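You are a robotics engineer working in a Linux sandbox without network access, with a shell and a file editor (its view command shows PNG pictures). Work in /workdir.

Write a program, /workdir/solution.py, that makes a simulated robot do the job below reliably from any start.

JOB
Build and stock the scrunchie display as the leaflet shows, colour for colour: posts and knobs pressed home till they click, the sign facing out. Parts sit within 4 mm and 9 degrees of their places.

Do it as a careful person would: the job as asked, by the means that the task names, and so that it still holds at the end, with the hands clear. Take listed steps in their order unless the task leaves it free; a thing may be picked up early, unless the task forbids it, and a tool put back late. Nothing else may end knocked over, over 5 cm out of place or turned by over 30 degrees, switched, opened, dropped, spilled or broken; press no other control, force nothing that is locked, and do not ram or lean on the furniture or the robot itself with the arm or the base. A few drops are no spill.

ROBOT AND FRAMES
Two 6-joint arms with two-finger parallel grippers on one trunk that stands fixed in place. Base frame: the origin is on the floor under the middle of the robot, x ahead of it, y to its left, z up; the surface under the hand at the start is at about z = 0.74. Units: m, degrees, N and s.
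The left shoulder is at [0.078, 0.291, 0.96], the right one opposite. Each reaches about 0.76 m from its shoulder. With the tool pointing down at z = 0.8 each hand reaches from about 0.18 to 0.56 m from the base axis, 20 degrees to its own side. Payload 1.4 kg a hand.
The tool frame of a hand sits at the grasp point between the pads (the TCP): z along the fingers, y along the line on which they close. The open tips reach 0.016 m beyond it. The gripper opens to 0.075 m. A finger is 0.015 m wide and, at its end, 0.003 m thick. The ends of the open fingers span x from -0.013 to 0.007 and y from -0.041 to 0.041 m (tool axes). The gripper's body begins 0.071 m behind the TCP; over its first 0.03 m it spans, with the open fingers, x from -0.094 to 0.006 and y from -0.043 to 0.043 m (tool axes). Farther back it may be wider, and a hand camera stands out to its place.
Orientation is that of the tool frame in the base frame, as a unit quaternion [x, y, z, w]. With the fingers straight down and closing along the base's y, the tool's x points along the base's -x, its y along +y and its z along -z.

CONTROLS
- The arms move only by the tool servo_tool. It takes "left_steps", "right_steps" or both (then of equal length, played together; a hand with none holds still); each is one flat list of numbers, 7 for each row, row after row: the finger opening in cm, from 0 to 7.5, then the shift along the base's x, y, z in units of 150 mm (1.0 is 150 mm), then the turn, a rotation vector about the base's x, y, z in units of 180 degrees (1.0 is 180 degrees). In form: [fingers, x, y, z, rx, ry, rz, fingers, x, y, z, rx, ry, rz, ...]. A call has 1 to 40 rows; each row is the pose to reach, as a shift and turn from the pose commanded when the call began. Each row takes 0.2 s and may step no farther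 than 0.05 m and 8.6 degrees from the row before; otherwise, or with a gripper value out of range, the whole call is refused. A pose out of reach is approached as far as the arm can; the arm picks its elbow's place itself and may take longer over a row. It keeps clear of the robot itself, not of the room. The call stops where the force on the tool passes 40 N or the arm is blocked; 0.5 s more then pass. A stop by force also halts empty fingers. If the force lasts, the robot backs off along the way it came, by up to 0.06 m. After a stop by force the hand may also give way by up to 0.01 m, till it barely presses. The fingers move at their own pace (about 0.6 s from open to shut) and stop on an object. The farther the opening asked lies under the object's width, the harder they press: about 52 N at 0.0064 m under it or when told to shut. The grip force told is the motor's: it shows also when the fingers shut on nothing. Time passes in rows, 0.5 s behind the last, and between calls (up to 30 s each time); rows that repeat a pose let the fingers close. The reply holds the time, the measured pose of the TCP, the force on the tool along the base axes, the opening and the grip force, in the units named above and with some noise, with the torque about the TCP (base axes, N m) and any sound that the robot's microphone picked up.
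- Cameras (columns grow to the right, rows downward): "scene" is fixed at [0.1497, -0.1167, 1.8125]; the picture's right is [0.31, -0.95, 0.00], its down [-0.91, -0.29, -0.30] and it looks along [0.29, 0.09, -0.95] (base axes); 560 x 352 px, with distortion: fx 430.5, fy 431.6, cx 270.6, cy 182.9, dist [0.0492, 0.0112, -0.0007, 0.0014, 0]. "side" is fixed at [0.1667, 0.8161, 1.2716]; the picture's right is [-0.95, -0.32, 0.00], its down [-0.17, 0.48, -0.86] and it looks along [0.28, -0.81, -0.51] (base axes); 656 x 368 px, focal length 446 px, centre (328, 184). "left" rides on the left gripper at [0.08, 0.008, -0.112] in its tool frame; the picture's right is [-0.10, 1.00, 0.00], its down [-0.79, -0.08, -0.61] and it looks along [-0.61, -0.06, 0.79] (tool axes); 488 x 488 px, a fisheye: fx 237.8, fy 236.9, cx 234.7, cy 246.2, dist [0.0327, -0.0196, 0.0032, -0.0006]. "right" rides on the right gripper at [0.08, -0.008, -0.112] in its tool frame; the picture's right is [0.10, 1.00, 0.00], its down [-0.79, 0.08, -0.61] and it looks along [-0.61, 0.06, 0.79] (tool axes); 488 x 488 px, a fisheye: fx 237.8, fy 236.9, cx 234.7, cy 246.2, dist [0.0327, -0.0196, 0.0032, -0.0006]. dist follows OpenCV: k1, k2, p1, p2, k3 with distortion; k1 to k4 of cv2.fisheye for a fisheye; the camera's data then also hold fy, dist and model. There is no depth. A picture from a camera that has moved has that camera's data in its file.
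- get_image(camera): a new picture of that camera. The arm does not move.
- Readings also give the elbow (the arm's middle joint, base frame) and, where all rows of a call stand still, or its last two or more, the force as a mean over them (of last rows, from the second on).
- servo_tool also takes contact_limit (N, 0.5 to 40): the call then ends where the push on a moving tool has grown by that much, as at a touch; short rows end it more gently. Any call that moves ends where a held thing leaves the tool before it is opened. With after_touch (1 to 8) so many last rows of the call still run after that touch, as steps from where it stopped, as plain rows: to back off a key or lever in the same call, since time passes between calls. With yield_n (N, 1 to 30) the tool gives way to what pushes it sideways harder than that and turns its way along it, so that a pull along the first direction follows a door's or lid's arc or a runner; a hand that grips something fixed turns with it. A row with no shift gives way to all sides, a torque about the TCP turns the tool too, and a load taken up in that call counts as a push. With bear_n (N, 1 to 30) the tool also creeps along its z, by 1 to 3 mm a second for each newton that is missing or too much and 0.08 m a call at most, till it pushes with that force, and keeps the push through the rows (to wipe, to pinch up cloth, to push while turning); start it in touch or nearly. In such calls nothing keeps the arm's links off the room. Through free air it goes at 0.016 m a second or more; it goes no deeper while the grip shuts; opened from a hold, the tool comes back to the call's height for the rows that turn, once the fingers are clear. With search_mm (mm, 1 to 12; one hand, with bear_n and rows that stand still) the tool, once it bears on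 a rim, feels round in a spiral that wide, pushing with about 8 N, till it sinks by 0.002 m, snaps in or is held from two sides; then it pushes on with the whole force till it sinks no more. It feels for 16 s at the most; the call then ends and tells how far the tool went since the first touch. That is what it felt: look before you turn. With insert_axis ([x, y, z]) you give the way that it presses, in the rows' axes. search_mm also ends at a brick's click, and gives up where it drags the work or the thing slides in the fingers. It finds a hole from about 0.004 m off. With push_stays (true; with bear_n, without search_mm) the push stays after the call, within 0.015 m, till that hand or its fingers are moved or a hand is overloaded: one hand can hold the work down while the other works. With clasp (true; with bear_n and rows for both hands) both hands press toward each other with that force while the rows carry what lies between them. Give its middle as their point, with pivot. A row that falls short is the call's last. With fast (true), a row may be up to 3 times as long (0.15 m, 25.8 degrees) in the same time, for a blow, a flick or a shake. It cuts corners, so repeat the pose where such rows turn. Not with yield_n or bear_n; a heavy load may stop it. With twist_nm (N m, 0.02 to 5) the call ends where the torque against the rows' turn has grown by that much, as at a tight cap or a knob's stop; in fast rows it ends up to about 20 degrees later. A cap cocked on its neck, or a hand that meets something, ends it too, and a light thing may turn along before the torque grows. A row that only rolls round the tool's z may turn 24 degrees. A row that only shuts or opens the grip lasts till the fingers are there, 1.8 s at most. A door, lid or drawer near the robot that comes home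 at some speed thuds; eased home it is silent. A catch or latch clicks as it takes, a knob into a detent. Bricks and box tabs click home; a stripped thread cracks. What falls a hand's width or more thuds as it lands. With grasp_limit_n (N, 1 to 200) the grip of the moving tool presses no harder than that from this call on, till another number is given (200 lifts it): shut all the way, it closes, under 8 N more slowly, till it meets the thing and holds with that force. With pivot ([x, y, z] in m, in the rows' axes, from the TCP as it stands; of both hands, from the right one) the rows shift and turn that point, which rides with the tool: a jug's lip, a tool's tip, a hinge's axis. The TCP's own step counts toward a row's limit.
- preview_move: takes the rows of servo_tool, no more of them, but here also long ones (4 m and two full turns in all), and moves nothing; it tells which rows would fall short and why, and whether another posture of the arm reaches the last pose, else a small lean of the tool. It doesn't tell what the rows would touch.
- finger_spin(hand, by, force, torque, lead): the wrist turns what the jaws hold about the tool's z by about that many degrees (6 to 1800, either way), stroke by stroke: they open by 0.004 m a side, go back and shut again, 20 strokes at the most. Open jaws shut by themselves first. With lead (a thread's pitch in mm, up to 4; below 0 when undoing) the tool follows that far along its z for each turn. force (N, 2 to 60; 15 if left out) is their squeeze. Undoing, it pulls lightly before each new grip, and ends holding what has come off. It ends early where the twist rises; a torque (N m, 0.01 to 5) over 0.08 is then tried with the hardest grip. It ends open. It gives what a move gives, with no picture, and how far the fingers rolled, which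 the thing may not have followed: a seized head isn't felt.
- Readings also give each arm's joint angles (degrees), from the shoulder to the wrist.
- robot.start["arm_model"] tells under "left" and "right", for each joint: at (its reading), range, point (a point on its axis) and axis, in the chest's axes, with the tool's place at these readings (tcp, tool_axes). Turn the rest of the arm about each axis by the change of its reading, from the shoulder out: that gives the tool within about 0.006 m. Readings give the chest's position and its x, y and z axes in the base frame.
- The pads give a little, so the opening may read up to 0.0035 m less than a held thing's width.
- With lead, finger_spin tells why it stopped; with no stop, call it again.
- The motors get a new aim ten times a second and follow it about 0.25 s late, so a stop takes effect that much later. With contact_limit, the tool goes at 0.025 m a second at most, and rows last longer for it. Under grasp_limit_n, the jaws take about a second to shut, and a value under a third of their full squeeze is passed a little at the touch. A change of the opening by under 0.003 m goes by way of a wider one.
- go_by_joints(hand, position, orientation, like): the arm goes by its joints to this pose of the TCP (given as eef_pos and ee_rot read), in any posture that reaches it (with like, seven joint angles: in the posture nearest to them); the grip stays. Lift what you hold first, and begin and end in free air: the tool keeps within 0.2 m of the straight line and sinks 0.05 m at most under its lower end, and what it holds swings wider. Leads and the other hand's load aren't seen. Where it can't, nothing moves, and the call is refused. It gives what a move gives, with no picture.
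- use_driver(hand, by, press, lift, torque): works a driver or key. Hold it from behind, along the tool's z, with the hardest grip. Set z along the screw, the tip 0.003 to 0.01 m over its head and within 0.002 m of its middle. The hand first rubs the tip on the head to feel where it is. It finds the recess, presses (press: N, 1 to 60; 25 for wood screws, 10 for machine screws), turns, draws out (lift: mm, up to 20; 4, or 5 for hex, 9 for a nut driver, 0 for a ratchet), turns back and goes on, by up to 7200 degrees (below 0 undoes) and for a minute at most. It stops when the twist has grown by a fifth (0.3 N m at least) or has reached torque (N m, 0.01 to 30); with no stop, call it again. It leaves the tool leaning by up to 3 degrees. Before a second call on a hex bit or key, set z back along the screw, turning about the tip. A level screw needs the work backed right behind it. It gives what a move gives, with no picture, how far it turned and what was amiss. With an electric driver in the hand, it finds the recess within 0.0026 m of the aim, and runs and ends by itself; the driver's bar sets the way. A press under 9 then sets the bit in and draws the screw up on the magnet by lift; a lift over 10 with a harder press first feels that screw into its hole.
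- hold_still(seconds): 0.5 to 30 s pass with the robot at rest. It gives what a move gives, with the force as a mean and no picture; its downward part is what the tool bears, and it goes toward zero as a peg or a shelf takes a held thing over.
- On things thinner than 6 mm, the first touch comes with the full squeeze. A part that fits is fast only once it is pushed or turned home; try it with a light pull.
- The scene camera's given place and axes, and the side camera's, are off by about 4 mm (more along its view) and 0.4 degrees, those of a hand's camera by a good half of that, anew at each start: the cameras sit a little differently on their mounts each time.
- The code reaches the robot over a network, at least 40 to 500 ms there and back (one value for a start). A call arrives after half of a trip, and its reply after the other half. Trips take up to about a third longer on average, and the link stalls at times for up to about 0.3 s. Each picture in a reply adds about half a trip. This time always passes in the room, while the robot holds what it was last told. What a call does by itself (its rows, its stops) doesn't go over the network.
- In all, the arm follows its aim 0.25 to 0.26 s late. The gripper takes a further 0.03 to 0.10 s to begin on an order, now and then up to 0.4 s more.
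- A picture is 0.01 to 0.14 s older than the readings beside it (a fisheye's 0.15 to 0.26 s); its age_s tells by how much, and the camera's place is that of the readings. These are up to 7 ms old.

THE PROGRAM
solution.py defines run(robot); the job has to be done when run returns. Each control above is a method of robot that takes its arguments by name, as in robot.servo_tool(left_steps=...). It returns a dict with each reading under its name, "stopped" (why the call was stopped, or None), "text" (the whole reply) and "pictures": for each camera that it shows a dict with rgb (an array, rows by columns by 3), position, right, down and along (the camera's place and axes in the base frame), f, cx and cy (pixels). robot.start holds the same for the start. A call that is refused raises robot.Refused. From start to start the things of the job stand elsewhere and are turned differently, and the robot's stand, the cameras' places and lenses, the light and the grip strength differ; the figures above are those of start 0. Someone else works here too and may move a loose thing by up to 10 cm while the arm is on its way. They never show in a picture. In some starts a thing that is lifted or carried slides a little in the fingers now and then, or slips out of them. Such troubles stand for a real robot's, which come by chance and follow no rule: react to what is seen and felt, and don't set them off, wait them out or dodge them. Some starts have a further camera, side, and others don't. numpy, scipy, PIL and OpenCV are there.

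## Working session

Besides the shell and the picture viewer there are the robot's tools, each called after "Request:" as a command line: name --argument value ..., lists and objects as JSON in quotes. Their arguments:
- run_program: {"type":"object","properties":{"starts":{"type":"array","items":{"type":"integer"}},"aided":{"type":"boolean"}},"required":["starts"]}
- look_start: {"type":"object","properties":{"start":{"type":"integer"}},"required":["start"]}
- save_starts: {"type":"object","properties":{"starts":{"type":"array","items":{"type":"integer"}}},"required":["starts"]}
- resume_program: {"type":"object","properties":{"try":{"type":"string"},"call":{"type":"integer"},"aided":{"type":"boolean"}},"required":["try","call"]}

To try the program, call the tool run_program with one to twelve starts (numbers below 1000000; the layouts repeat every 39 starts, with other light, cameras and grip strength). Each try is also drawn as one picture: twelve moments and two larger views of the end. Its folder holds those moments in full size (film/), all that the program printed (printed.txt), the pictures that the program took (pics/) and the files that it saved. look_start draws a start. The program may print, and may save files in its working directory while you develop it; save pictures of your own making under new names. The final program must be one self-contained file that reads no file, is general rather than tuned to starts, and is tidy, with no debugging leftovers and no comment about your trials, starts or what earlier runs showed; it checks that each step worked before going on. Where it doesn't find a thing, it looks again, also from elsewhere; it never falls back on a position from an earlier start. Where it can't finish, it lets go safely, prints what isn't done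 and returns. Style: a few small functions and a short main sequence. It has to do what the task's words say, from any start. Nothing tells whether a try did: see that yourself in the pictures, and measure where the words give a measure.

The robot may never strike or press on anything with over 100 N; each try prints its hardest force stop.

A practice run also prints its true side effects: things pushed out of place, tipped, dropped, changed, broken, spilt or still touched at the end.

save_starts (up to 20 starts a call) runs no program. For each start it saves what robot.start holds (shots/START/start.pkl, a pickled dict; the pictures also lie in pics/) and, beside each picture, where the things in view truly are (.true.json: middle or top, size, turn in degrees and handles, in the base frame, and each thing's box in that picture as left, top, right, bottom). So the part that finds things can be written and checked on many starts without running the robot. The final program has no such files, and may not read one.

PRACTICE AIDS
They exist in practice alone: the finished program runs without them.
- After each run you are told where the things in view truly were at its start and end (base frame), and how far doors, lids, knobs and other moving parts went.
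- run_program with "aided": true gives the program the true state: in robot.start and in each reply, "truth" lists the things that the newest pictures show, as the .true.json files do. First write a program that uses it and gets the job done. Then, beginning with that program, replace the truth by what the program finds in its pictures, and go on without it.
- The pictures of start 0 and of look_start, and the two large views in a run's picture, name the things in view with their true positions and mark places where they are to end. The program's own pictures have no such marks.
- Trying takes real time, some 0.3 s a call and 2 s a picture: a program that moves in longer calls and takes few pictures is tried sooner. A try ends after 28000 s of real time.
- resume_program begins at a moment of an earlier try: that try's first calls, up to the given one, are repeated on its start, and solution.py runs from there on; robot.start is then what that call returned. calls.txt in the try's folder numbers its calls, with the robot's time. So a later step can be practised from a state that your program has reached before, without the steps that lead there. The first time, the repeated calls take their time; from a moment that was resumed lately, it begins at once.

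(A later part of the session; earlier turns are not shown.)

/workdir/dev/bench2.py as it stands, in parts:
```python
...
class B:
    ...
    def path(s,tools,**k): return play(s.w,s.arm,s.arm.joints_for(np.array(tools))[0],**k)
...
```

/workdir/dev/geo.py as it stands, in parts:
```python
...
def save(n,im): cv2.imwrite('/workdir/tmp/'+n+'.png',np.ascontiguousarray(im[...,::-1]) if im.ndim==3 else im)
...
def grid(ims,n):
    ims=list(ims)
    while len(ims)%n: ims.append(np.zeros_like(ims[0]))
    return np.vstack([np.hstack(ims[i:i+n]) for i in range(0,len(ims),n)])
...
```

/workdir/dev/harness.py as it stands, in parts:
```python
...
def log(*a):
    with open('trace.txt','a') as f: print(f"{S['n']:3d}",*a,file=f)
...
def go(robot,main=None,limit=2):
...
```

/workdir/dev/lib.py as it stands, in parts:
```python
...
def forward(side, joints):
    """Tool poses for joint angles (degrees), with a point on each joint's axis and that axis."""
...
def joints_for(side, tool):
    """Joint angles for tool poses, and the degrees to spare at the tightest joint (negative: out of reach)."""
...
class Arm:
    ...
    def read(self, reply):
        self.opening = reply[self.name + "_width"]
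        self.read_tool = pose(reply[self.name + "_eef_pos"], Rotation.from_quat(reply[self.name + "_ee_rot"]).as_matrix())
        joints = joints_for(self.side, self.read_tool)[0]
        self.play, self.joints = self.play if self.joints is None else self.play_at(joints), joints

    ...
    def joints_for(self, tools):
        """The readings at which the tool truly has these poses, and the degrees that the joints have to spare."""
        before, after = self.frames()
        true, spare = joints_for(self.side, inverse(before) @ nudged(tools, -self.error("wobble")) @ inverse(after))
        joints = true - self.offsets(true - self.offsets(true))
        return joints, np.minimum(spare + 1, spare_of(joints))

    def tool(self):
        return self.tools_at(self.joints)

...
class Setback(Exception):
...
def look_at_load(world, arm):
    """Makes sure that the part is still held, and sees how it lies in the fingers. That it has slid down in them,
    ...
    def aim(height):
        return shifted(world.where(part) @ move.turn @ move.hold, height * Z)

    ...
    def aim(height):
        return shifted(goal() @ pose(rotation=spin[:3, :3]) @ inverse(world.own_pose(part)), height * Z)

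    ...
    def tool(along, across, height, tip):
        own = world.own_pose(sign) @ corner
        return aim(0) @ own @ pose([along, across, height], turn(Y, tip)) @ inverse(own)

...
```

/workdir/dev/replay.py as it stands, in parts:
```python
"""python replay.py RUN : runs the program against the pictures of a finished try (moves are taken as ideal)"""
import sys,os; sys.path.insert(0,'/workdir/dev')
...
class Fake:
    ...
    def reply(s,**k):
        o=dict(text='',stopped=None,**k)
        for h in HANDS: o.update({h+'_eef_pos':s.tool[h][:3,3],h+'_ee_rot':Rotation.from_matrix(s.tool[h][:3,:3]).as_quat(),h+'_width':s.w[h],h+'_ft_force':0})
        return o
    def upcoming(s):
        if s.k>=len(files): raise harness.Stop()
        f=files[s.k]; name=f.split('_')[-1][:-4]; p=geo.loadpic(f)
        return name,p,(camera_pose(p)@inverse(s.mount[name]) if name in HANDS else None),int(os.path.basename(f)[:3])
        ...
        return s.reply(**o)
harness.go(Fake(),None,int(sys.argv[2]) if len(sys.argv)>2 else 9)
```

```bash
cd /workdir/dev; export OMP_NUM_THREADS=1; cat > e83.py <<'E'
from geo import *
import os
F=sorted(glob.glob('/workdir/runs/051_start252/pics/*.png'))
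names=[os.path.basename(f)[:-4] for f in F]
print(names[60:])
sel=[f for f in F if 'scene' not in f and 335<=int(os.path.basename(f)[:3])<=440][-12:]
ims=[]
for f in sel:
    im=cv2.resize(cv2.imread(f)[:,:,::-1],(420,420))[::-1,::-1].copy()
    cv2.putText(im,os.path.basename(f),(5,20),0,0.6,(255,0,0),2); ims.append(im)
save('a',grid(ims,4))
E
python e83.py; awk '$4=="get_image"{printf "%s ",$1}' ../runs/051_start252/calls.txt
```

```text
['271_right', '275_right', '279_right', '283_right', '291_right', '294_right', '298_right', '302_right', '306_right', '309_right', '312_right', '318_right', '321_right', '324_right', '327_right', '331_right', '337_left', '340_left', '350_left', '354_left', '357_left', '361_left', '365_left', '369_left', '372_left', '378_left', '381_left', '388_scene', '391_left', '397_left', '400_left', '403_left', '412_left', '415_left', '421_scene', '424_left', '430_left', '433_left', '436_left', '443_left', '446_left', '452_scene', '455_left', '461_left', '464_left', '467_left', '473_left', '477_left', '483_scene', '486_left', '492_left', '495_left', '498_left', '504_left', '508_left', '514_scene', '517_left', '523_left', '526_left', '529_left', '537_left', '541_left', '544_left', '550_left']
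4 7 10 13 16 21 24 27 30 34 38 41 46 49 52 60 63 66 74 77 80 86 93 96 99 105 108 111 117 125 128 131 137 141 144 149 153 156 159 165 168 171 176 180 183 186 192 195 198 205 209 214 217 223 226 229 232 236 240 243 251 254 257 261 265 268 271 276 279 282 285 289 294 297 306 310 313 317 321 324 327 333 336 342 345 351 354 357 365 368 374 377 383 386 389 395 398 404 407 413 416 419 425 428 434 437 443 446 449 455 458 464 467 473 476 479 487 490 493 499 
```

View /workdir/tmp/a.png

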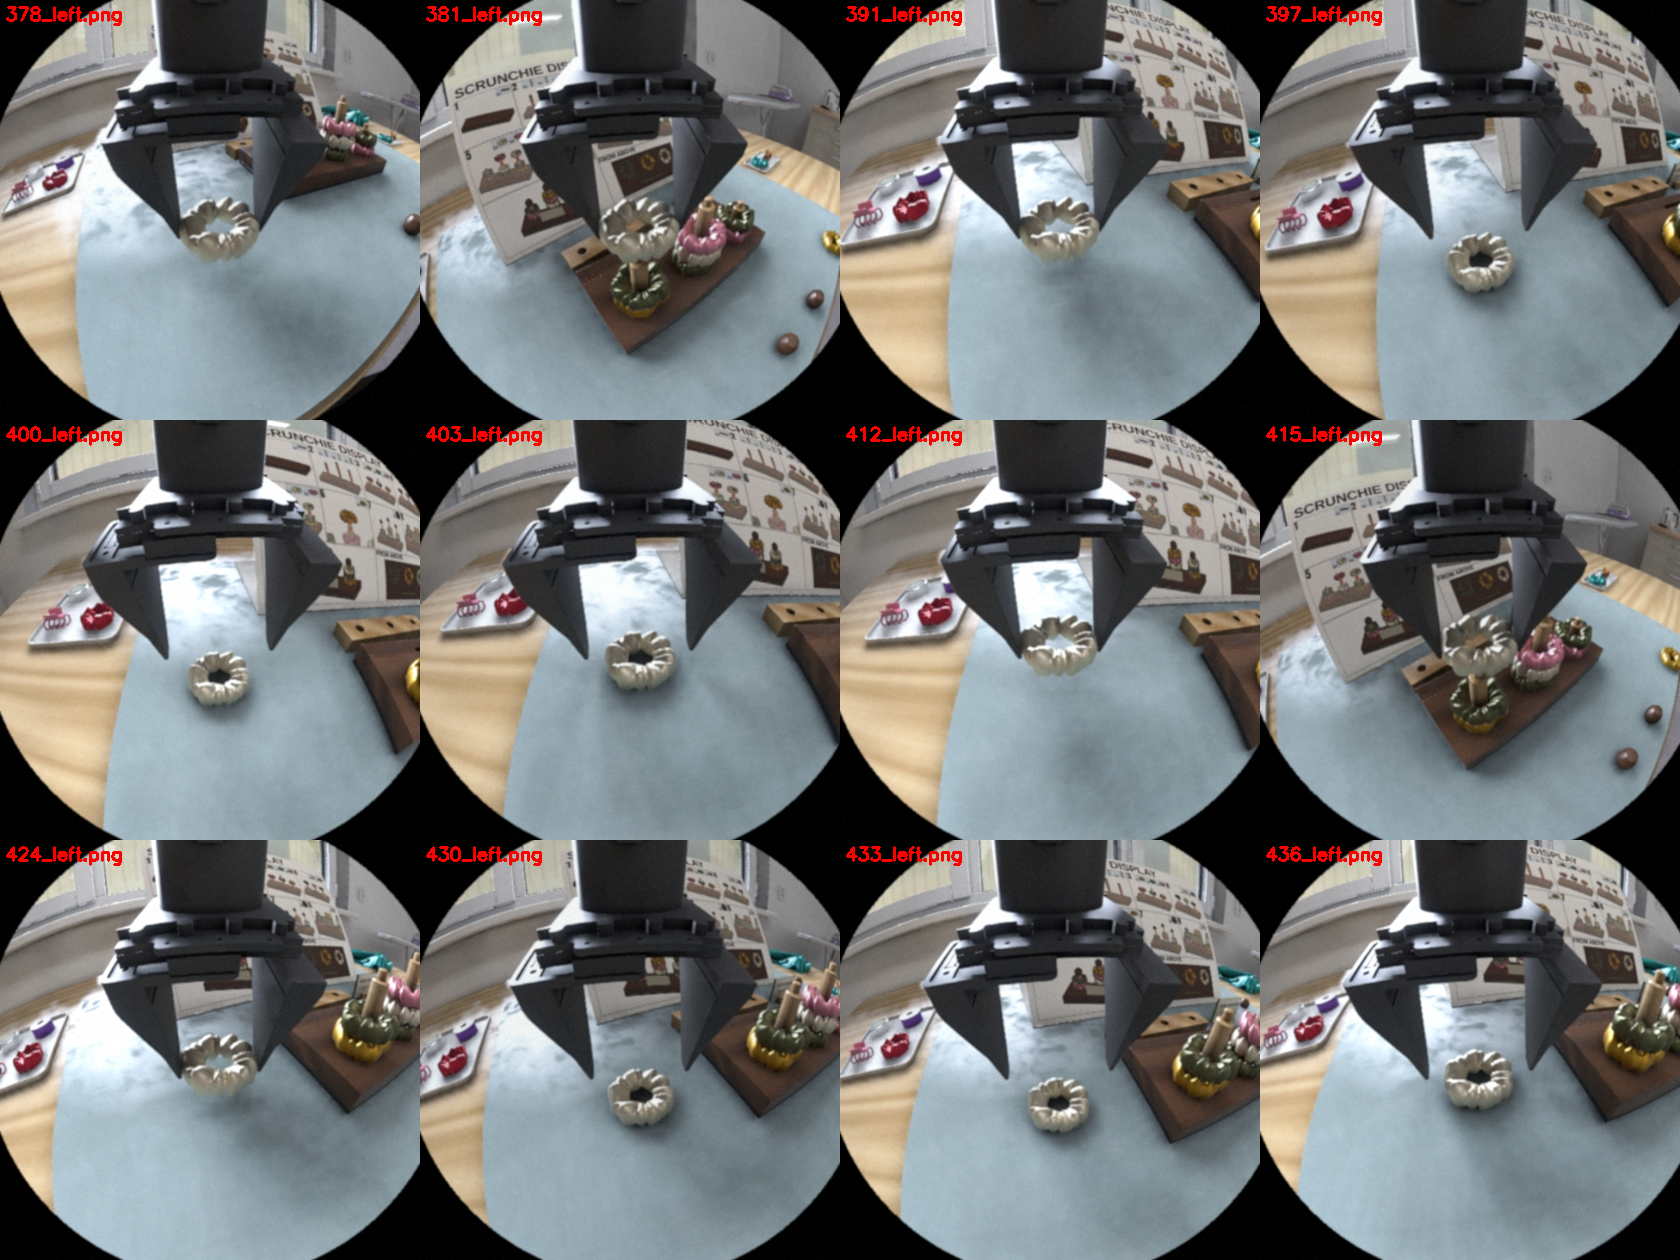

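```bash
cd /workdir/dev; export OMP_NUM_THREADS=1; python - <<'E'
s=open('replay.py').read()
s=s.replace("harness.go(Fake(),None,","""fake=Fake()
def push_in(world,arm,aim,rise):
    target=forward(arm.side,arm.joints_for(aim(rise+0.005))[0])[0]
    while True:
        name,p,t,n=fake.upcoming()
        if name!=arm.name or np.linalg.norm((t-target)[:3,3])>0.016: break
        fake.tool[name]=t; lib.look_at_load(world,arm)
    fake.tool[arm.name]=forward(arm.side,arm.joints_for(aim(0))[0])[0]; arm.read(fake.reply()); arm.command=arm.read_tool
lib.push_in=push_in
harness.go(fake,None,""")
open('replay.py','w').write(s)
E
time timeout 550 python replay.py 051_start252 3; grep -n "pli \|DIVERGE\|PRINT\|plan_move" ../runs/051_start252/trace.txt | tail -70 | cut -c1-200
```

```text
168 Setback: the post has not stayed in its place
camera differs at 172
calls 171 real 21
1:  5     scene  mat 0.81/1.0  pli 0.81/1.0 
3:  9     left [ 3.4 10.  -0. ][ 2.2  4.6 -2.6] mat 0.82/0.6  pli 0.63/0.5  rac 0.77/0.5 
4: 13     left [ 1.3  4.7 -1.8][ 0.9  0.9 -0.2] mat 0.83/0.5  pli 0.73/0.9  rac 0.77/0.7 
5: 17     left [-1.1 -0.6  0.9][ 0.3 -0.1 -0.3] mat 0.83/0.2  pli 0.65/1.0  rac 0.71/0.8 
6: 21     left [-1.3 -1.8 -1.2][-0.2 -0.  -0.1] mat 0.79/0.3  pli 0.78/1.0  rac 0.76/1.0 
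8: 28     right [-2.8 -0.3  1.6][ 0.8  1.5 -3.6] mat 0.84/0.6  pli 0.81/0.6  rac 0.74/0.3 
9: 31     right [ 0.2 -3.3 -3.9][-0.8  0.4  0.1] mat 0.83/0.6  pli 0.72/0.9  rac 0.74/0.9 
10: 35     right [-2.   0.  -1.3][ 0.3 -0.2  0.1] mat 0.69/0.3  pli 0.78/1.0  rac 0.74/0.8 
11: 39     right [-0.6 -0.9  0. ][-0.   0.1 -0. ] mat 0.77/0.4  pli 0.78/1.0  rac 0.76/1.0 
14: 45 plan_move post short at [0.518 0.019 0.772] cost 2.8 left tilt 45 direct
15: 51     left [ 1.1 -2.6 -1.3][-0.4  0.2 -0.4] mat 0.45/0.2  pli 0.68/0.5  rac 0.82/0.7 
18: 54     left [-0.3 -0.1 -0.2][-0.1  0.1  0.1] mat 0.42/0.2  pli 0.66/0.5  rac 0.82/0.7 
21: 60     left [-0.7 -0.3 -1.2][ 0.   0.2 -0.1] mat 0.46/0.2  pli 0.66/0.5  rac 0.84/0.8 
24: 64     left [ 0.7  0.4 -0.2][ 0.  -0.1  0.2] mat 0.67/0.2  pli 0.70/0.6  rac 0.84/0.5 
27: 68     left [-1.3 -1.7  0.3][-0.1  0.   0. ] mat 0.63/0.2  pli 0.68/0.6  rac 0.84/0.5 
30: 78     left [ 0.   0.7 -0.3][0.  0.  0.2] mat 0.65/0.2  pli 0.66/0.6  rac 0.83/0.5 
33: 80 DIVERGE 82 [118.6  53.1 -19.1][ 7.9  7.2 14.5]
34: 82     left [0.4 1.7 0.7][-0.   0.   0.2] mat 0.77/0.1  pli 0.82/0.6  rac 0.84/0.7 
36: 82 plan_move post tall at [ 0.517 -0.041  0.772] cost 1.7 left tilt 35 direct
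37: 83 DIVERGE 85 [ -0.3   0.1 -30.3][ 0.3 -0.   0. ]
38: 85     left [-0.1  0.6  0.9][-0.1 -0.   0.1] mat 0.61/0.1  pli 0.77/0.5  rac 0.81/0.7 
41: 95     left [-0.2  0.6  0.1][ 0.  -0.   0.1] mat 0.58/0.1  pli 0.78/0.6  rac 0.84/0.7 
44: 98 DIVERGE 98 [-119.1   28.5    1.8][ 0.9 -0.2 -4.8]
45: 98     left [0.8 0.4 0.2][-0.2 -0.1  0. ] mat 0.86/0.1  pli 0.68/0.8  rac 0.83/0.9 
48: 99 DIVERGE 102 [ -3.8   2.6 -27.4][ 0.7  0.1 -0.2]
49:102     left [-0.6 -0.6 -0.2][-0.1  0.1 -0.1] mat 0.81/0.1  pli 0.65/0.7  rac 0.79/0.9 
52:109     left [-0.3 -0.6  0.2][-0.1  0.  -0.1] mat 0.79/0.1  pli 0.67/0.7  rac 0.77/0.9 
55:117     left [-0.4 -0.5 -0.7][-0.  -0.1 -0. ] mat 0.81/0.1  pli 0.64/0.8  rac 0.83/0.9 
58:119 DIVERGE 121 [113.8  96.5   2.6][ 0.1 -0.1 14.8]
59:121     left [-0.2 -0.   0.9][ 0.1 -0.1  0.1] mat 0.43/0.2  pli 0.71/0.7  rac 0.82/0.9 
61:121 plan_move post medium at [0.518 0.079 0.772] cost 1.7 left tilt 35 direct
62:122 DIVERGE 124 [ -0.6   0.8 -32.9][ 0.1 -0.3 -0.2]
63:124     left [-1.  -0.5  0.5][ 0.  -0.1  0.1] mat 0.48/0.2  pli 0.69/0.6  rac 0.83/0.9 
66:125 DIVERGE 131 [1.2 0.1 9.9][-0.1  0.1 -0.1]
67:131     left [-0.5 -0.6  0.1][ 0.1 -0.   0.1] mat 0.48/0.2  pli 0.66/0.7  rac 0.84/0.9 
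70:134 DIVERGE 134 [-108.3  -14.6    7. ][-0.6  0.3 -4.7]
71:134     left [0.1 0.2 0.1][-0.1  0.   0.1] mat 0.61/0.2  pli 0.67/0.8  rac 0.75/0.6 
74:135 DIVERGE 137 [ -0.5  -0.2 -22.7][ 0.2  0.2 -0. ]
75:137     left [-0.9 -1.  -0.2][-0.1  0.1 -0.2] mat 0.58/0.1  pli 0.70/0.7  rac 0.66/0.5 
78:145     left [-0.5 -0.5  0.1][-0.   0.1  0.1] mat 0.57/0.2  pli 0.68/0.7  rac 0.71/0.5 
81:154     left [-0.4  0.  -0.2][ 0.  -0.1  0. ] mat 0.59/0.2  pli 0.62/0.8  rac 0.83/0.5 
84:156 DIVERGE 157 [-39.1 334.3 -57.4][-8.2 24.2 92.1]
85:157     left [-0.5 -1.4 -0.4][-0.2  0.  -0. ] mat 0.42/0.3  pli 0.00/0.0  rac 0.00/0.0 
87:158 DIVERGE 161 [ -10.   337.1 -134.7][  6.8 -12.7  63.5]
88:161     left [ 0.  -0.2  0. ][-0.  -0.  -0.1] mat 0.38/0.3  pli 0.00/0.0  rac 0.00/0.0 
90:162 DIVERGE 168 [ -23.5  306.  -118.3][ -7.8 -17.4 122.2]
91:168     left [0.2 0.  0.4][ 0.  -0.2  0. ] mat 0.41/0.3  pli 0.00/0.0  rac 0.00/0.0 
93:168 PRINT Setback: the post has not stayed in its place
94:172 DIVERGE 172 [ 200.4 -637.7 -100.1][ -3.5  -7.5 -90.5]
real	0m21.627s
user	0m21.084s
sys	0m0.959s
```

```bash
cd /workdir/dev; export OMP_NUM_THREADS=1; sed -i 's/np.linalg.norm((t-target)\[:3,3\])>0.016/np.linalg.norm((t-target)[:3,3])>0.016 or (t-target)[2,3]>0.007/' replay.py
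time timeout 550 python replay.py 051_start252 3; grep -n "pli \|DIVERGE\|PRINT\|plan_move" ../runs/051_start252/trace.txt | tail -90 | cut -c1-200
```

```text
302 Setback: the ring has missed its post
camera differs at 306
calls 305 real 46
3:  9     left [ 3.4 10.  -0. ][ 2.2  4.6 -2.6] mat 0.82/0.6  pli 0.63/0.5  rac 0.77/0.5 
4: 13     left [ 1.3  4.7 -1.8][ 0.9  0.9 -0.2] mat 0.83/0.5  pli 0.73/0.9  rac 0.77/0.7 
5: 17     left [-1.1 -0.6  0.9][ 0.3 -0.1 -0.3] mat 0.83/0.2  pli 0.65/1.0  rac 0.71/0.8 
6: 21     left [-1.3 -1.8 -1.2][-0.2 -0.  -0.1] mat 0.79/0.3  pli 0.78/1.0  rac 0.76/1.0 
8: 28     right [-2.8 -0.3  1.6][ 0.8  1.5 -3.6] mat 0.84/0.6  pli 0.81/0.6  rac 0.74/0.3 
9: 31     right [ 0.2 -3.3 -3.9][-0.8  0.4  0.1] mat 0.83/0.6  pli 0.72/0.9  rac 0.74/0.9 
10: 35     right [-2.   0.  -1.3][ 0.3 -0.2  0.1] mat 0.69/0.3  pli 0.78/1.0  rac 0.74/0.8 
11: 39     right [-0.6 -0.9  0. ][-0.   0.1 -0. ] mat 0.77/0.4  pli 0.78/1.0  rac 0.76/1.0 
14: 45 plan_move post short at [0.518 0.019 0.772] cost 2.8 left tilt 45 direct
15: 51     left [ 1.1 -2.6 -1.3][-0.4  0.2 -0.4] mat 0.45/0.2  pli 0.68/0.5  rac 0.82/0.7 
18: 54     left [-0.3 -0.1 -0.2][-0.1  0.1  0.1] mat 0.42/0.2  pli 0.66/0.5  rac 0.82/0.7 
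21: 60     left [-0.7 -0.3 -1.2][ 0.   0.2 -0.1] mat 0.46/0.2  pli 0.66/0.5  rac 0.84/0.8 
24: 64     left [ 0.7  0.4 -0.2][ 0.  -0.1  0.2] mat 0.67/0.2  pli 0.70/0.6  rac 0.84/0.5 
27: 68     left [-1.3 -1.7  0.3][-0.1  0.   0. ] mat 0.63/0.2  pli 0.68/0.6  rac 0.84/0.5 
30: 70 DIVERGE 78 [-1.1 -3.7 -3.2][2.9 2.2 0.2]
31: 78     left [-0.   0.8 -0.4][0.1 0.  0.2] mat 0.66/0.2  pli 0.68/0.6  rac 0.83/0.5 
33: 78 plan_move post tall at [ 0.517 -0.041  0.772] cost 1.7 left tilt 35 direct
34: 82     left [0.1 1.2 0.6][-0.1  0.   0.1] mat 0.80/0.1  pli 0.82/0.6  rac 0.84/0.7 
37: 85     left [-0.2  0.4  0.9][-0.1  0.   0. ] mat 0.62/0.1  pli 0.77/0.5  rac 0.82/0.7 
40: 88 DIVERGE 95 [-2.2  2.9 -8. ][ 0.3  0.1 -0.1]
41: 95     left [0.1 0.2 0.4][-0.1 -0.1  0.1] mat 0.79/0.1  pli 0.78/0.6  rac 0.84/0.7 
44: 96 DIVERGE 98 [-3.8  2.2 -9.3][0.7 0.  0.2]
45: 98     left [ 0.7  0.5 -0.5][-0.1 -0.1  0. ] mat 0.86/0.1  pli 0.68/0.8  rac 0.83/0.9 
48:102     left [-0.6 -0.8 -0.1][-0.1  0.1 -0.2] mat 0.81/0.1  pli 0.66/0.7  rac 0.79/0.9 
51:109     left [-0.3 -0.8  0.2][-0.2  0.  -0.1] mat 0.79/0.1  pli 0.67/0.7  rac 0.77/0.9 
54:111 DIVERGE 117 [ 1.  -1.3 -2. ][4.1 3.5 0.1]
55:117     left [-0.5 -0.5 -0.5][-0.  -0.  -0.1] mat 0.82/0.1  pli 0.66/0.8  rac 0.84/0.9 
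57:117 plan_move post medium at [0.518 0.079 0.772] cost 1.7 left tilt 35 direct
58:121     left [-0.6 -0.3  0.5][ 0.1 -0.1  0.1] mat 0.52/0.2  pli 0.70/0.7  rac 0.82/0.9 
61:124     left [-0.9 -0.7  0.5][ 0.  -0.1  0.1] mat 0.48/0.2  pli 0.70/0.6  rac 0.82/0.9 
64:131     left [-0.6 -0.6 -0.2][0.1 0.  0.1] mat 0.41/0.3  pli 0.66/0.7  rac 0.84/0.9 
67:134     left [ 0.2  0.3 -0.1][-0.   0.   0.1] mat 0.59/0.2  pli 0.67/0.8  rac 0.75/0.6 
70:137     left [-0.8 -1.  -0.1][-0.   0.1 -0.1] mat 0.57/0.1  pli 0.70/0.7  rac 0.66/0.5 
73:145     left [-0.3 -0.3  0.2][-0.   0.1  0.1] mat 0.57/0.2  pli 0.68/0.7  rac 0.71/0.5 
76:147 DIVERGE 154 [ 2.7 -2.3 -3.8][ 3.6  4.8 -0.4]
77:154     left [-0.3  0.1  0. ][ 0.  -0.   0.1] mat 0.60/0.2  pli 0.64/0.8  rac 0.83/0.5 
79:154 plan_move ring pink at [0.369 0.385 0.75 ] cost 5.2 left tilt 15 direct
80:157     left [-0.2 -1.1 -0.3][-0.1 -0.  -0. ] mat 0.41/0.3  pli 0.00/0.0  rac 0.00/0.0 
83:161     left [ 0.1 -0.2  0.2][-0.  -0.1 -0. ] mat 0.38/0.3  pli 0.00/0.0  rac 0.00/0.0 
86:168     left [0.1 0.4 0.1][ 0.  -0.1  0.1] mat 0.41/0.3  pli 0.00/0.0  rac 0.00/0.0 
89:170 DIVERGE 172 [-1.1 -2.2 -5.2][-0.9  0.9  9.7]
90:172     left [-1.2  0.9 -1. ][ 0.2  0.1 -0.1] mat 0.84/0.2  pli 0.74/0.6  rac 0.86/0.8 
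93:173 DIVERGE 175 [ 0.2 -1.  -6. ][-1.   0.8  9.6]
94:175     left [-1.   0.  -0.1][ 0.1 -0.  -0.1] mat 0.82/0.2  pli 0.65/0.6  rac 0.86/0.7 
97:178 DIVERGE 181 [ 2.1 -2.4 -1.7][-1.5  0.4  9.8]
98:181     left [-0.8 -0.1 -0.6][ 0.1 -0.1  0. ] mat 0.82/0.1  pli 0.55/0.5  rac 0.74/0.5 
101:185     left [-0.1  0.9 -0.5][ 0.1  0.1 -0. ] mat 0.82/0.2  pli 0.72/0.7  rac 0.86/0.8 
103:185 plan_move ring green at [0.262 0.112 0.762] cost 6.8 left tilt 30 direct
104:189     left [-1.1 -1.6 -0.9][-0.1  0.2 -0.2] mat 0.71/0.2  pli 0.63/0.5  rac 0.69/0.8 
107:192     left [-0.5 -0.5 -0.9][-0.   0.2 -0. ] mat 0.70/0.1  pli 0.58/0.4  rac 0.56/0.8 
110:198     left [-0.2 -0.7 -0.7][-0.1  0.1  0.1] mat 0.72/0.2  pli 0.52/0.5  rac 0.68/0.8 
113:202     left [ 1.6 -0.1  0.9][ 0.1 -0.1  0.1] mat 0.75/0.2  pli 0.63/0.8  rac 0.85/1.0 
116:205     left [ 0.6 -0.5  0.3][ 0.2 -0.   0. ] mat 0.77/0.2  pli 0.62/0.7  rac 0.85/1.0 
119:210     left [-0.   0.3 -0. ][-0.  -0.   0.1] mat 0.77/0.1  pli 0.27/0.4  rac 0.82/0.6 
122:215     left [ 0.8 -0.1  0.2][0.2 0.  0.1] mat 0.82/0.3  pli 0.62/0.8  rac 0.85/1.0 
124:215 plan_move ring gold at [0.362 0.282 0.762] cost 5.5 left tilt 15 direct
125:218     left [-0.6 -0.3  0.6][ 0.1  0.  -0.2] mat 0.77/0.2  pli 0.75/0.1  rac 0.48/0.2 
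128:221     left [-0.   0.   0.2][ 0.   0.1 -0.1] mat 0.74/0.1  pli 0.00/0.0  rac 0.76/0.1 
131:228     left [-0.2  0.  -0.1][ 0.1  0.1 -0.1] mat 0.85/0.1  pli 0.00/0.0  rac 0.80/0.1 
134:229 DIVERGE 231 [-0.8 -4.5 -3.4][-6.8  5.3 79.6]
135:231     left [ 0.3 -0.2  0.1][ 0.1 -0.   0.1] mat 0.75/0.4  pli 0.75/0.7  rac 0.84/0.3 
138:232 DIVERGE 234 [ 0.7 -3.  -4.3][-6.8  4.9 79.8]
139:234     left [-0.5 -0.9  0.2][ 0.   0.1 -0.1] mat 0.73/0.4  pli 0.74/0.7  rac 0.80/0.2 
142:238 DIVERGE 242 [ 2.1 -2.4  0.1][-7.3  4.7 79.8]
143:242     left [-0.6 -0.9 -0.2][-0.   0.  -0.1] mat 0.51/0.2  pli 0.62/0.4  rac 0.74/0.2 
146:246     left [-0.2 -0.8 -0.7][ 0.1 -0.  -0.1] mat 0.80/0.3  pli 0.67/0.8  rac 0.86/0.8 
148:246 plan_move ring green at [ 0.41  -0.362  0.762] cost 4.7 right tilt 15 direct
149:252     right [ 1.4  2.3 -0.2][ 0.6 -0.1  0.1] mat 0.55/0.2  pli 0.48/0.2  rac 0.84/0.5 
152:255     right [-0.1  1.4  0.1][0.1 0.  0.2] mat 0.49/0.1  pli 0.40/0.1  rac 0.78/0.4 
155:261     right [-0.6 -0.  -0.4][-0.1  0.1  0.1] mat 0.54/0.2  pli 0.48/0.2  rac 0.68/0.4 
158:262 DIVERGE 265 [ 0.4  2.7 -1.9][-0.1  0.2 10.1]
159:265     right [ 0.2 -0.8  0. ][-0.3  0.   0.1] mat 0.72/0.2  pli 0.75/0.5  rac 0.82/0.5 
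162:266 DIVERGE 268 [-0.6  1.3 -3.9][ 0.2  0.3 10.2]
163:268     right [-0.2  0.8  0.9][-0.1 -0.   0.2] mat 0.59/0.2  pli 0.77/0.5  rac 0.82/0.5 
166:272 DIVERGE 271 [ 0.5  2.7 -2.2][-0.3  0.4 10.7]
167:271     right [-0.1 -0.3  0.2][-0.1 -0.   0.1] mat 0.73/0.2  pli 0.83/0.4  rac 0.82/0.4 
170:275     right [-0.3  0.1  0.2][-0.1 -0.1  0.1] mat 0.60/0.2  pli 0.76/0.9  rac 0.84/0.5 
172:275 plan_move ring cream at [ 0.278 -0.378  0.762] cost 4.2 right tilt 15 direct
173:279     right [-0.6 -0.3 -1.9][ 0.3  0.9 -0.3] mat 0.58/0.3  pli 0.00/0.0  rac 0.00/0.0 
176:283     right [-0.1  0.2 -1.3][ 0.1  0.3 -0.2] mat 0.41/0.3  pli 0.00/0.0  rac 0.00/0.0 
179:286 DIVERGE 291 [-7.1  3.6 -1.3][0.3 1.3 0.6]
180:291     right [ 0.1 -0.3 -0.8][-0.   0.2 -0.3] mat 0.57/0.3  pli 0.00/0.0  rac 0.00/0.0 
183:292 DIVERGE 294 [-3.6 -5.6 -0.6][ 2.6 -6.4 20.1]
184:294     right [0.7 0.5 0.4][ 0.2  0.1 -0.1] mat 0.70/0.4  pli 0.68/0.8  rac 0.85/0.6 
187:295 DIVERGE 298 [-3.2 -5.7 -4.3][ 2.  -6.7 20.2]
188:298     right [ 0.3  0.2 -0.1][ 0.1  0.1 -0.1] mat 0.72/0.4  pli 0.66/0.8  rac 0.86/0.6 
191:302 DIVERGE 302 [-1.1 -6.6 -7.1][ 2.3 -7.7 19.9]
192:302     right [-0.4 -0.   0.1][ 0.2 -0.2  0. ] mat 0.68/0.3  pli 0.42/0.5  rac 0.74/0.4 
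195:302 PRINT Setback: the ring has missed its post
196:306 DIVERGE 306 [208.8 489.1 -77.6][  1.2 -16.5  89.8]
real	0m46.712s
user	0m46.058s
sys	0m1.039s
```

```bash
cd /workdir/dev; export OMP_NUM_THREADS=1; python - <<'E'
s=open('replay.py').read()
s=s.replace("lib.push_in=push_in","""lib.push_in=push_in
_thread=lib.thread
def thread(*a):
    try: _thread(*a)
    except Setback as e: log('swallowed',e)
lib.thread=thread""")
open('replay.py','w').write(s)
E
time timeout 550 python replay.py 051_start252 4; grep -n "pli \|PRINT\|plan_move" ../runs/051_start252/trace.txt | tail -42 | cut -c1-200
```

```text
381 Setback: the plinth is not where it was
403 Setback: the ring has not stayed in its place
camera differs at 412
calls 411 real 63
149:252     right [ 1.4  2.3 -0.2][ 0.6 -0.1  0.1] mat 0.55/0.2  pli 0.48/0.2  rac 0.84/0.5 
152:255     right [-0.1  1.4  0.1][0.1 0.  0.2] mat 0.49/0.1  pli 0.40/0.1  rac 0.78/0.4 
155:261     right [-0.6 -0.  -0.4][-0.1  0.1  0.1] mat 0.54/0.2  pli 0.48/0.2  rac 0.68/0.4 
159:265     right [ 0.2 -0.8  0. ][-0.3  0.   0.1] mat 0.72/0.2  pli 0.75/0.5  rac 0.82/0.5 
163:268     right [-0.2  0.8  0.9][-0.1 -0.   0.2] mat 0.59/0.2  pli 0.77/0.5  rac 0.82/0.5 
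167:271     right [-0.1 -0.3  0.2][-0.1 -0.   0.1] mat 0.73/0.2  pli 0.83/0.4  rac 0.82/0.4 
170:275     right [-0.3  0.1  0.2][-0.1 -0.1  0.1] mat 0.60/0.2  pli 0.76/0.9  rac 0.84/0.5 
172:275 plan_move ring cream at [ 0.278 -0.378  0.762] cost 4.2 right tilt 15 direct
173:279     right [-0.6 -0.3 -1.9][ 0.3  0.9 -0.3] mat 0.58/0.3  pli 0.00/0.0  rac 0.00/0.0 
176:283     right [-0.1  0.2 -1.3][ 0.1  0.3 -0.2] mat 0.41/0.3  pli 0.00/0.0  rac 0.00/0.0 
180:291     right [ 0.1 -0.3 -0.8][-0.   0.2 -0.3] mat 0.57/0.3  pli 0.00/0.0  rac 0.00/0.0 
184:294     right [0.7 0.5 0.4][ 0.2  0.1 -0.1] mat 0.70/0.4  pli 0.68/0.8  rac 0.85/0.6 
188:298     right [ 0.3  0.2 -0.1][ 0.1  0.1 -0.1] mat 0.72/0.4  pli 0.66/0.8  rac 0.86/0.6 
192:302     right [-0.4 -0.   0.1][ 0.2 -0.2  0. ] mat 0.68/0.3  pli 0.42/0.5  rac 0.74/0.4 
196:306     right [-0.3  0.1 -0.8][-0.1  0.2 -0.1] mat 0.72/0.4  pli 0.60/0.8  rac 0.86/0.9 
198:306 plan_move ring green at [ 0.466 -0.202  0.762] cost 4.3 right tilt 15 direct
199:309     right [-0.2 -1.2  0.7][-0.1 -0.1 -0.1] mat 0.58/0.3  pli 0.72/0.7  rac 0.85/1.0 
202:312     right [-0.1 -1.7  0.6][-0.  -0.2 -0.2] mat 0.59/0.3  pli 0.57/0.5  rac 0.85/0.9 
205:318     right [-0.5 -0.7  0.3][-0.  -0.1  0. ] mat 0.56/0.3  pli 0.67/0.7  rac 0.85/1.0 
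209:321     right [ 0.2 -0.1 -0.2][0.2 0.  0.1] mat 0.78/0.3  pli 0.68/0.6  rac 0.86/0.9 
213:324     right [-0.5  0.7 -0.7][0.1 0.1 0.1] mat 0.68/0.3  pli 0.64/0.6  rac 0.86/0.9 
217:327     right [ 0.2 -0.3 -0.9][ 0.  -0.  -0.1] mat 0.70/0.1  pli 0.40/0.4  rac 0.86/0.5 
220:331     right [-0.3  0.1 -0.8][0.  0.1 0.1] mat 0.75/0.3  pli 0.65/0.6  rac 0.85/0.9 
222:331 plan_move ring pink at [0.246 0.312 0.762] cost 6.0 left tilt 0 direct
224:337     left [-0.9  0.1  0.1][0. 0. 0.] mat 0.47/0.3  pli 0.00/0.0  rac 0.00/0.0 
228:340     left [-0.8 -0.1  0. ][-0. -0. -0.] mat 0.42/0.3  pli 0.00/0.0  rac 0.00/0.0 
232:350     left [-0.5 -0.3 -0.1][-0.   0.1 -0.1] mat 0.46/0.3  pli 0.00/0.0  rac 0.00/0.0 
236:354     left [0.6 1.7 0.3][ 0.1 -0.2  0.3] mat 0.69/0.3  pli 0.80/0.8  rac 0.85/1.0 
240:357     left [0.4 0.9 0.5][ 0.1 -0.   0.2] mat 0.71/0.3  pli 0.80/0.8  rac 0.85/1.0 
244:361     left [ 1.1  0.9 -0.1][0.2 0.1 0.1] mat 0.58/0.1  pli 0.79/0.7  rac 0.85/1.0 
247:365     left [ 0.2  0.5 -0.3][-0.   0.1  0.1] mat 0.74/0.3  pli 0.81/0.9  rac 0.85/1.0 
249:365 plan_move ring cream at [0.34  0.214 0.762] cost 3.9 left tilt 15 direct
250:369     left [-0.1 -0.4  0.1][ 0.  -0.1 -0.2] mat 0.64/0.3  pli 0.67/0.3  rac 0.68/0.1 
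253:372     left [ 0. -0. -0.][ 0.   0.  -0.1] mat 0.64/0.3  pli 0.71/0.2  rac 0.00/0.0 
256:378     left [ 0.3  0.1 -0. ][ 0. -0. -0.] mat 0.55/0.4  pli 0.73/0.3  rac 0.00/0.0 
259:381     left [ 0.4 -0.2  0.5][0.  0.  0.1] mat 0.71/0.3  pli 0.25/0.4  rac 0.86/0.3 
262:381 PRINT Setback: the plinth is not where it was
265:391     left [-0.1  0.6  0.7][0.2 0.  0. ] mat 0.42/0.2  pli 0.55/0.3  rac 0.84/1.0 
269:397     left [-0.5  0.4  0. ][ 0.1  0.  -0. ] mat 0.45/0.2  pli 0.61/0.4  rac 0.84/1.0 
272:400     left [-0.6 -0.5 -0.2][-0.  -0.1 -0.2] mat 0.52/0.2  pli 0.53/0.2  rac 0.84/0.9 
275:403     left [-0.5 -0.1  0.4][-0.  -0.1 -0.1] mat 0.58/0.1  pli 0.41/0.2  rac 0.85/0.8 
277:403 PRINT Setback: the ring has not stayed in its place
real	1m3.514s
user	1m2.420s
sys	0m1.743s
```

```bash
cd /workdir/dev; export OMP_NUM_THREADS=1; python - <<'E'
from geo import *
ims=[cv2.resize(cv2.imread(f'/workdir/runs/051_start252/ov/{n}_left.jpg')[::-1,::-1,::-1],(900,900)) for n in ('381','210')]
save('a',np.hstack(ims))
E
```

```text
(no output)
```

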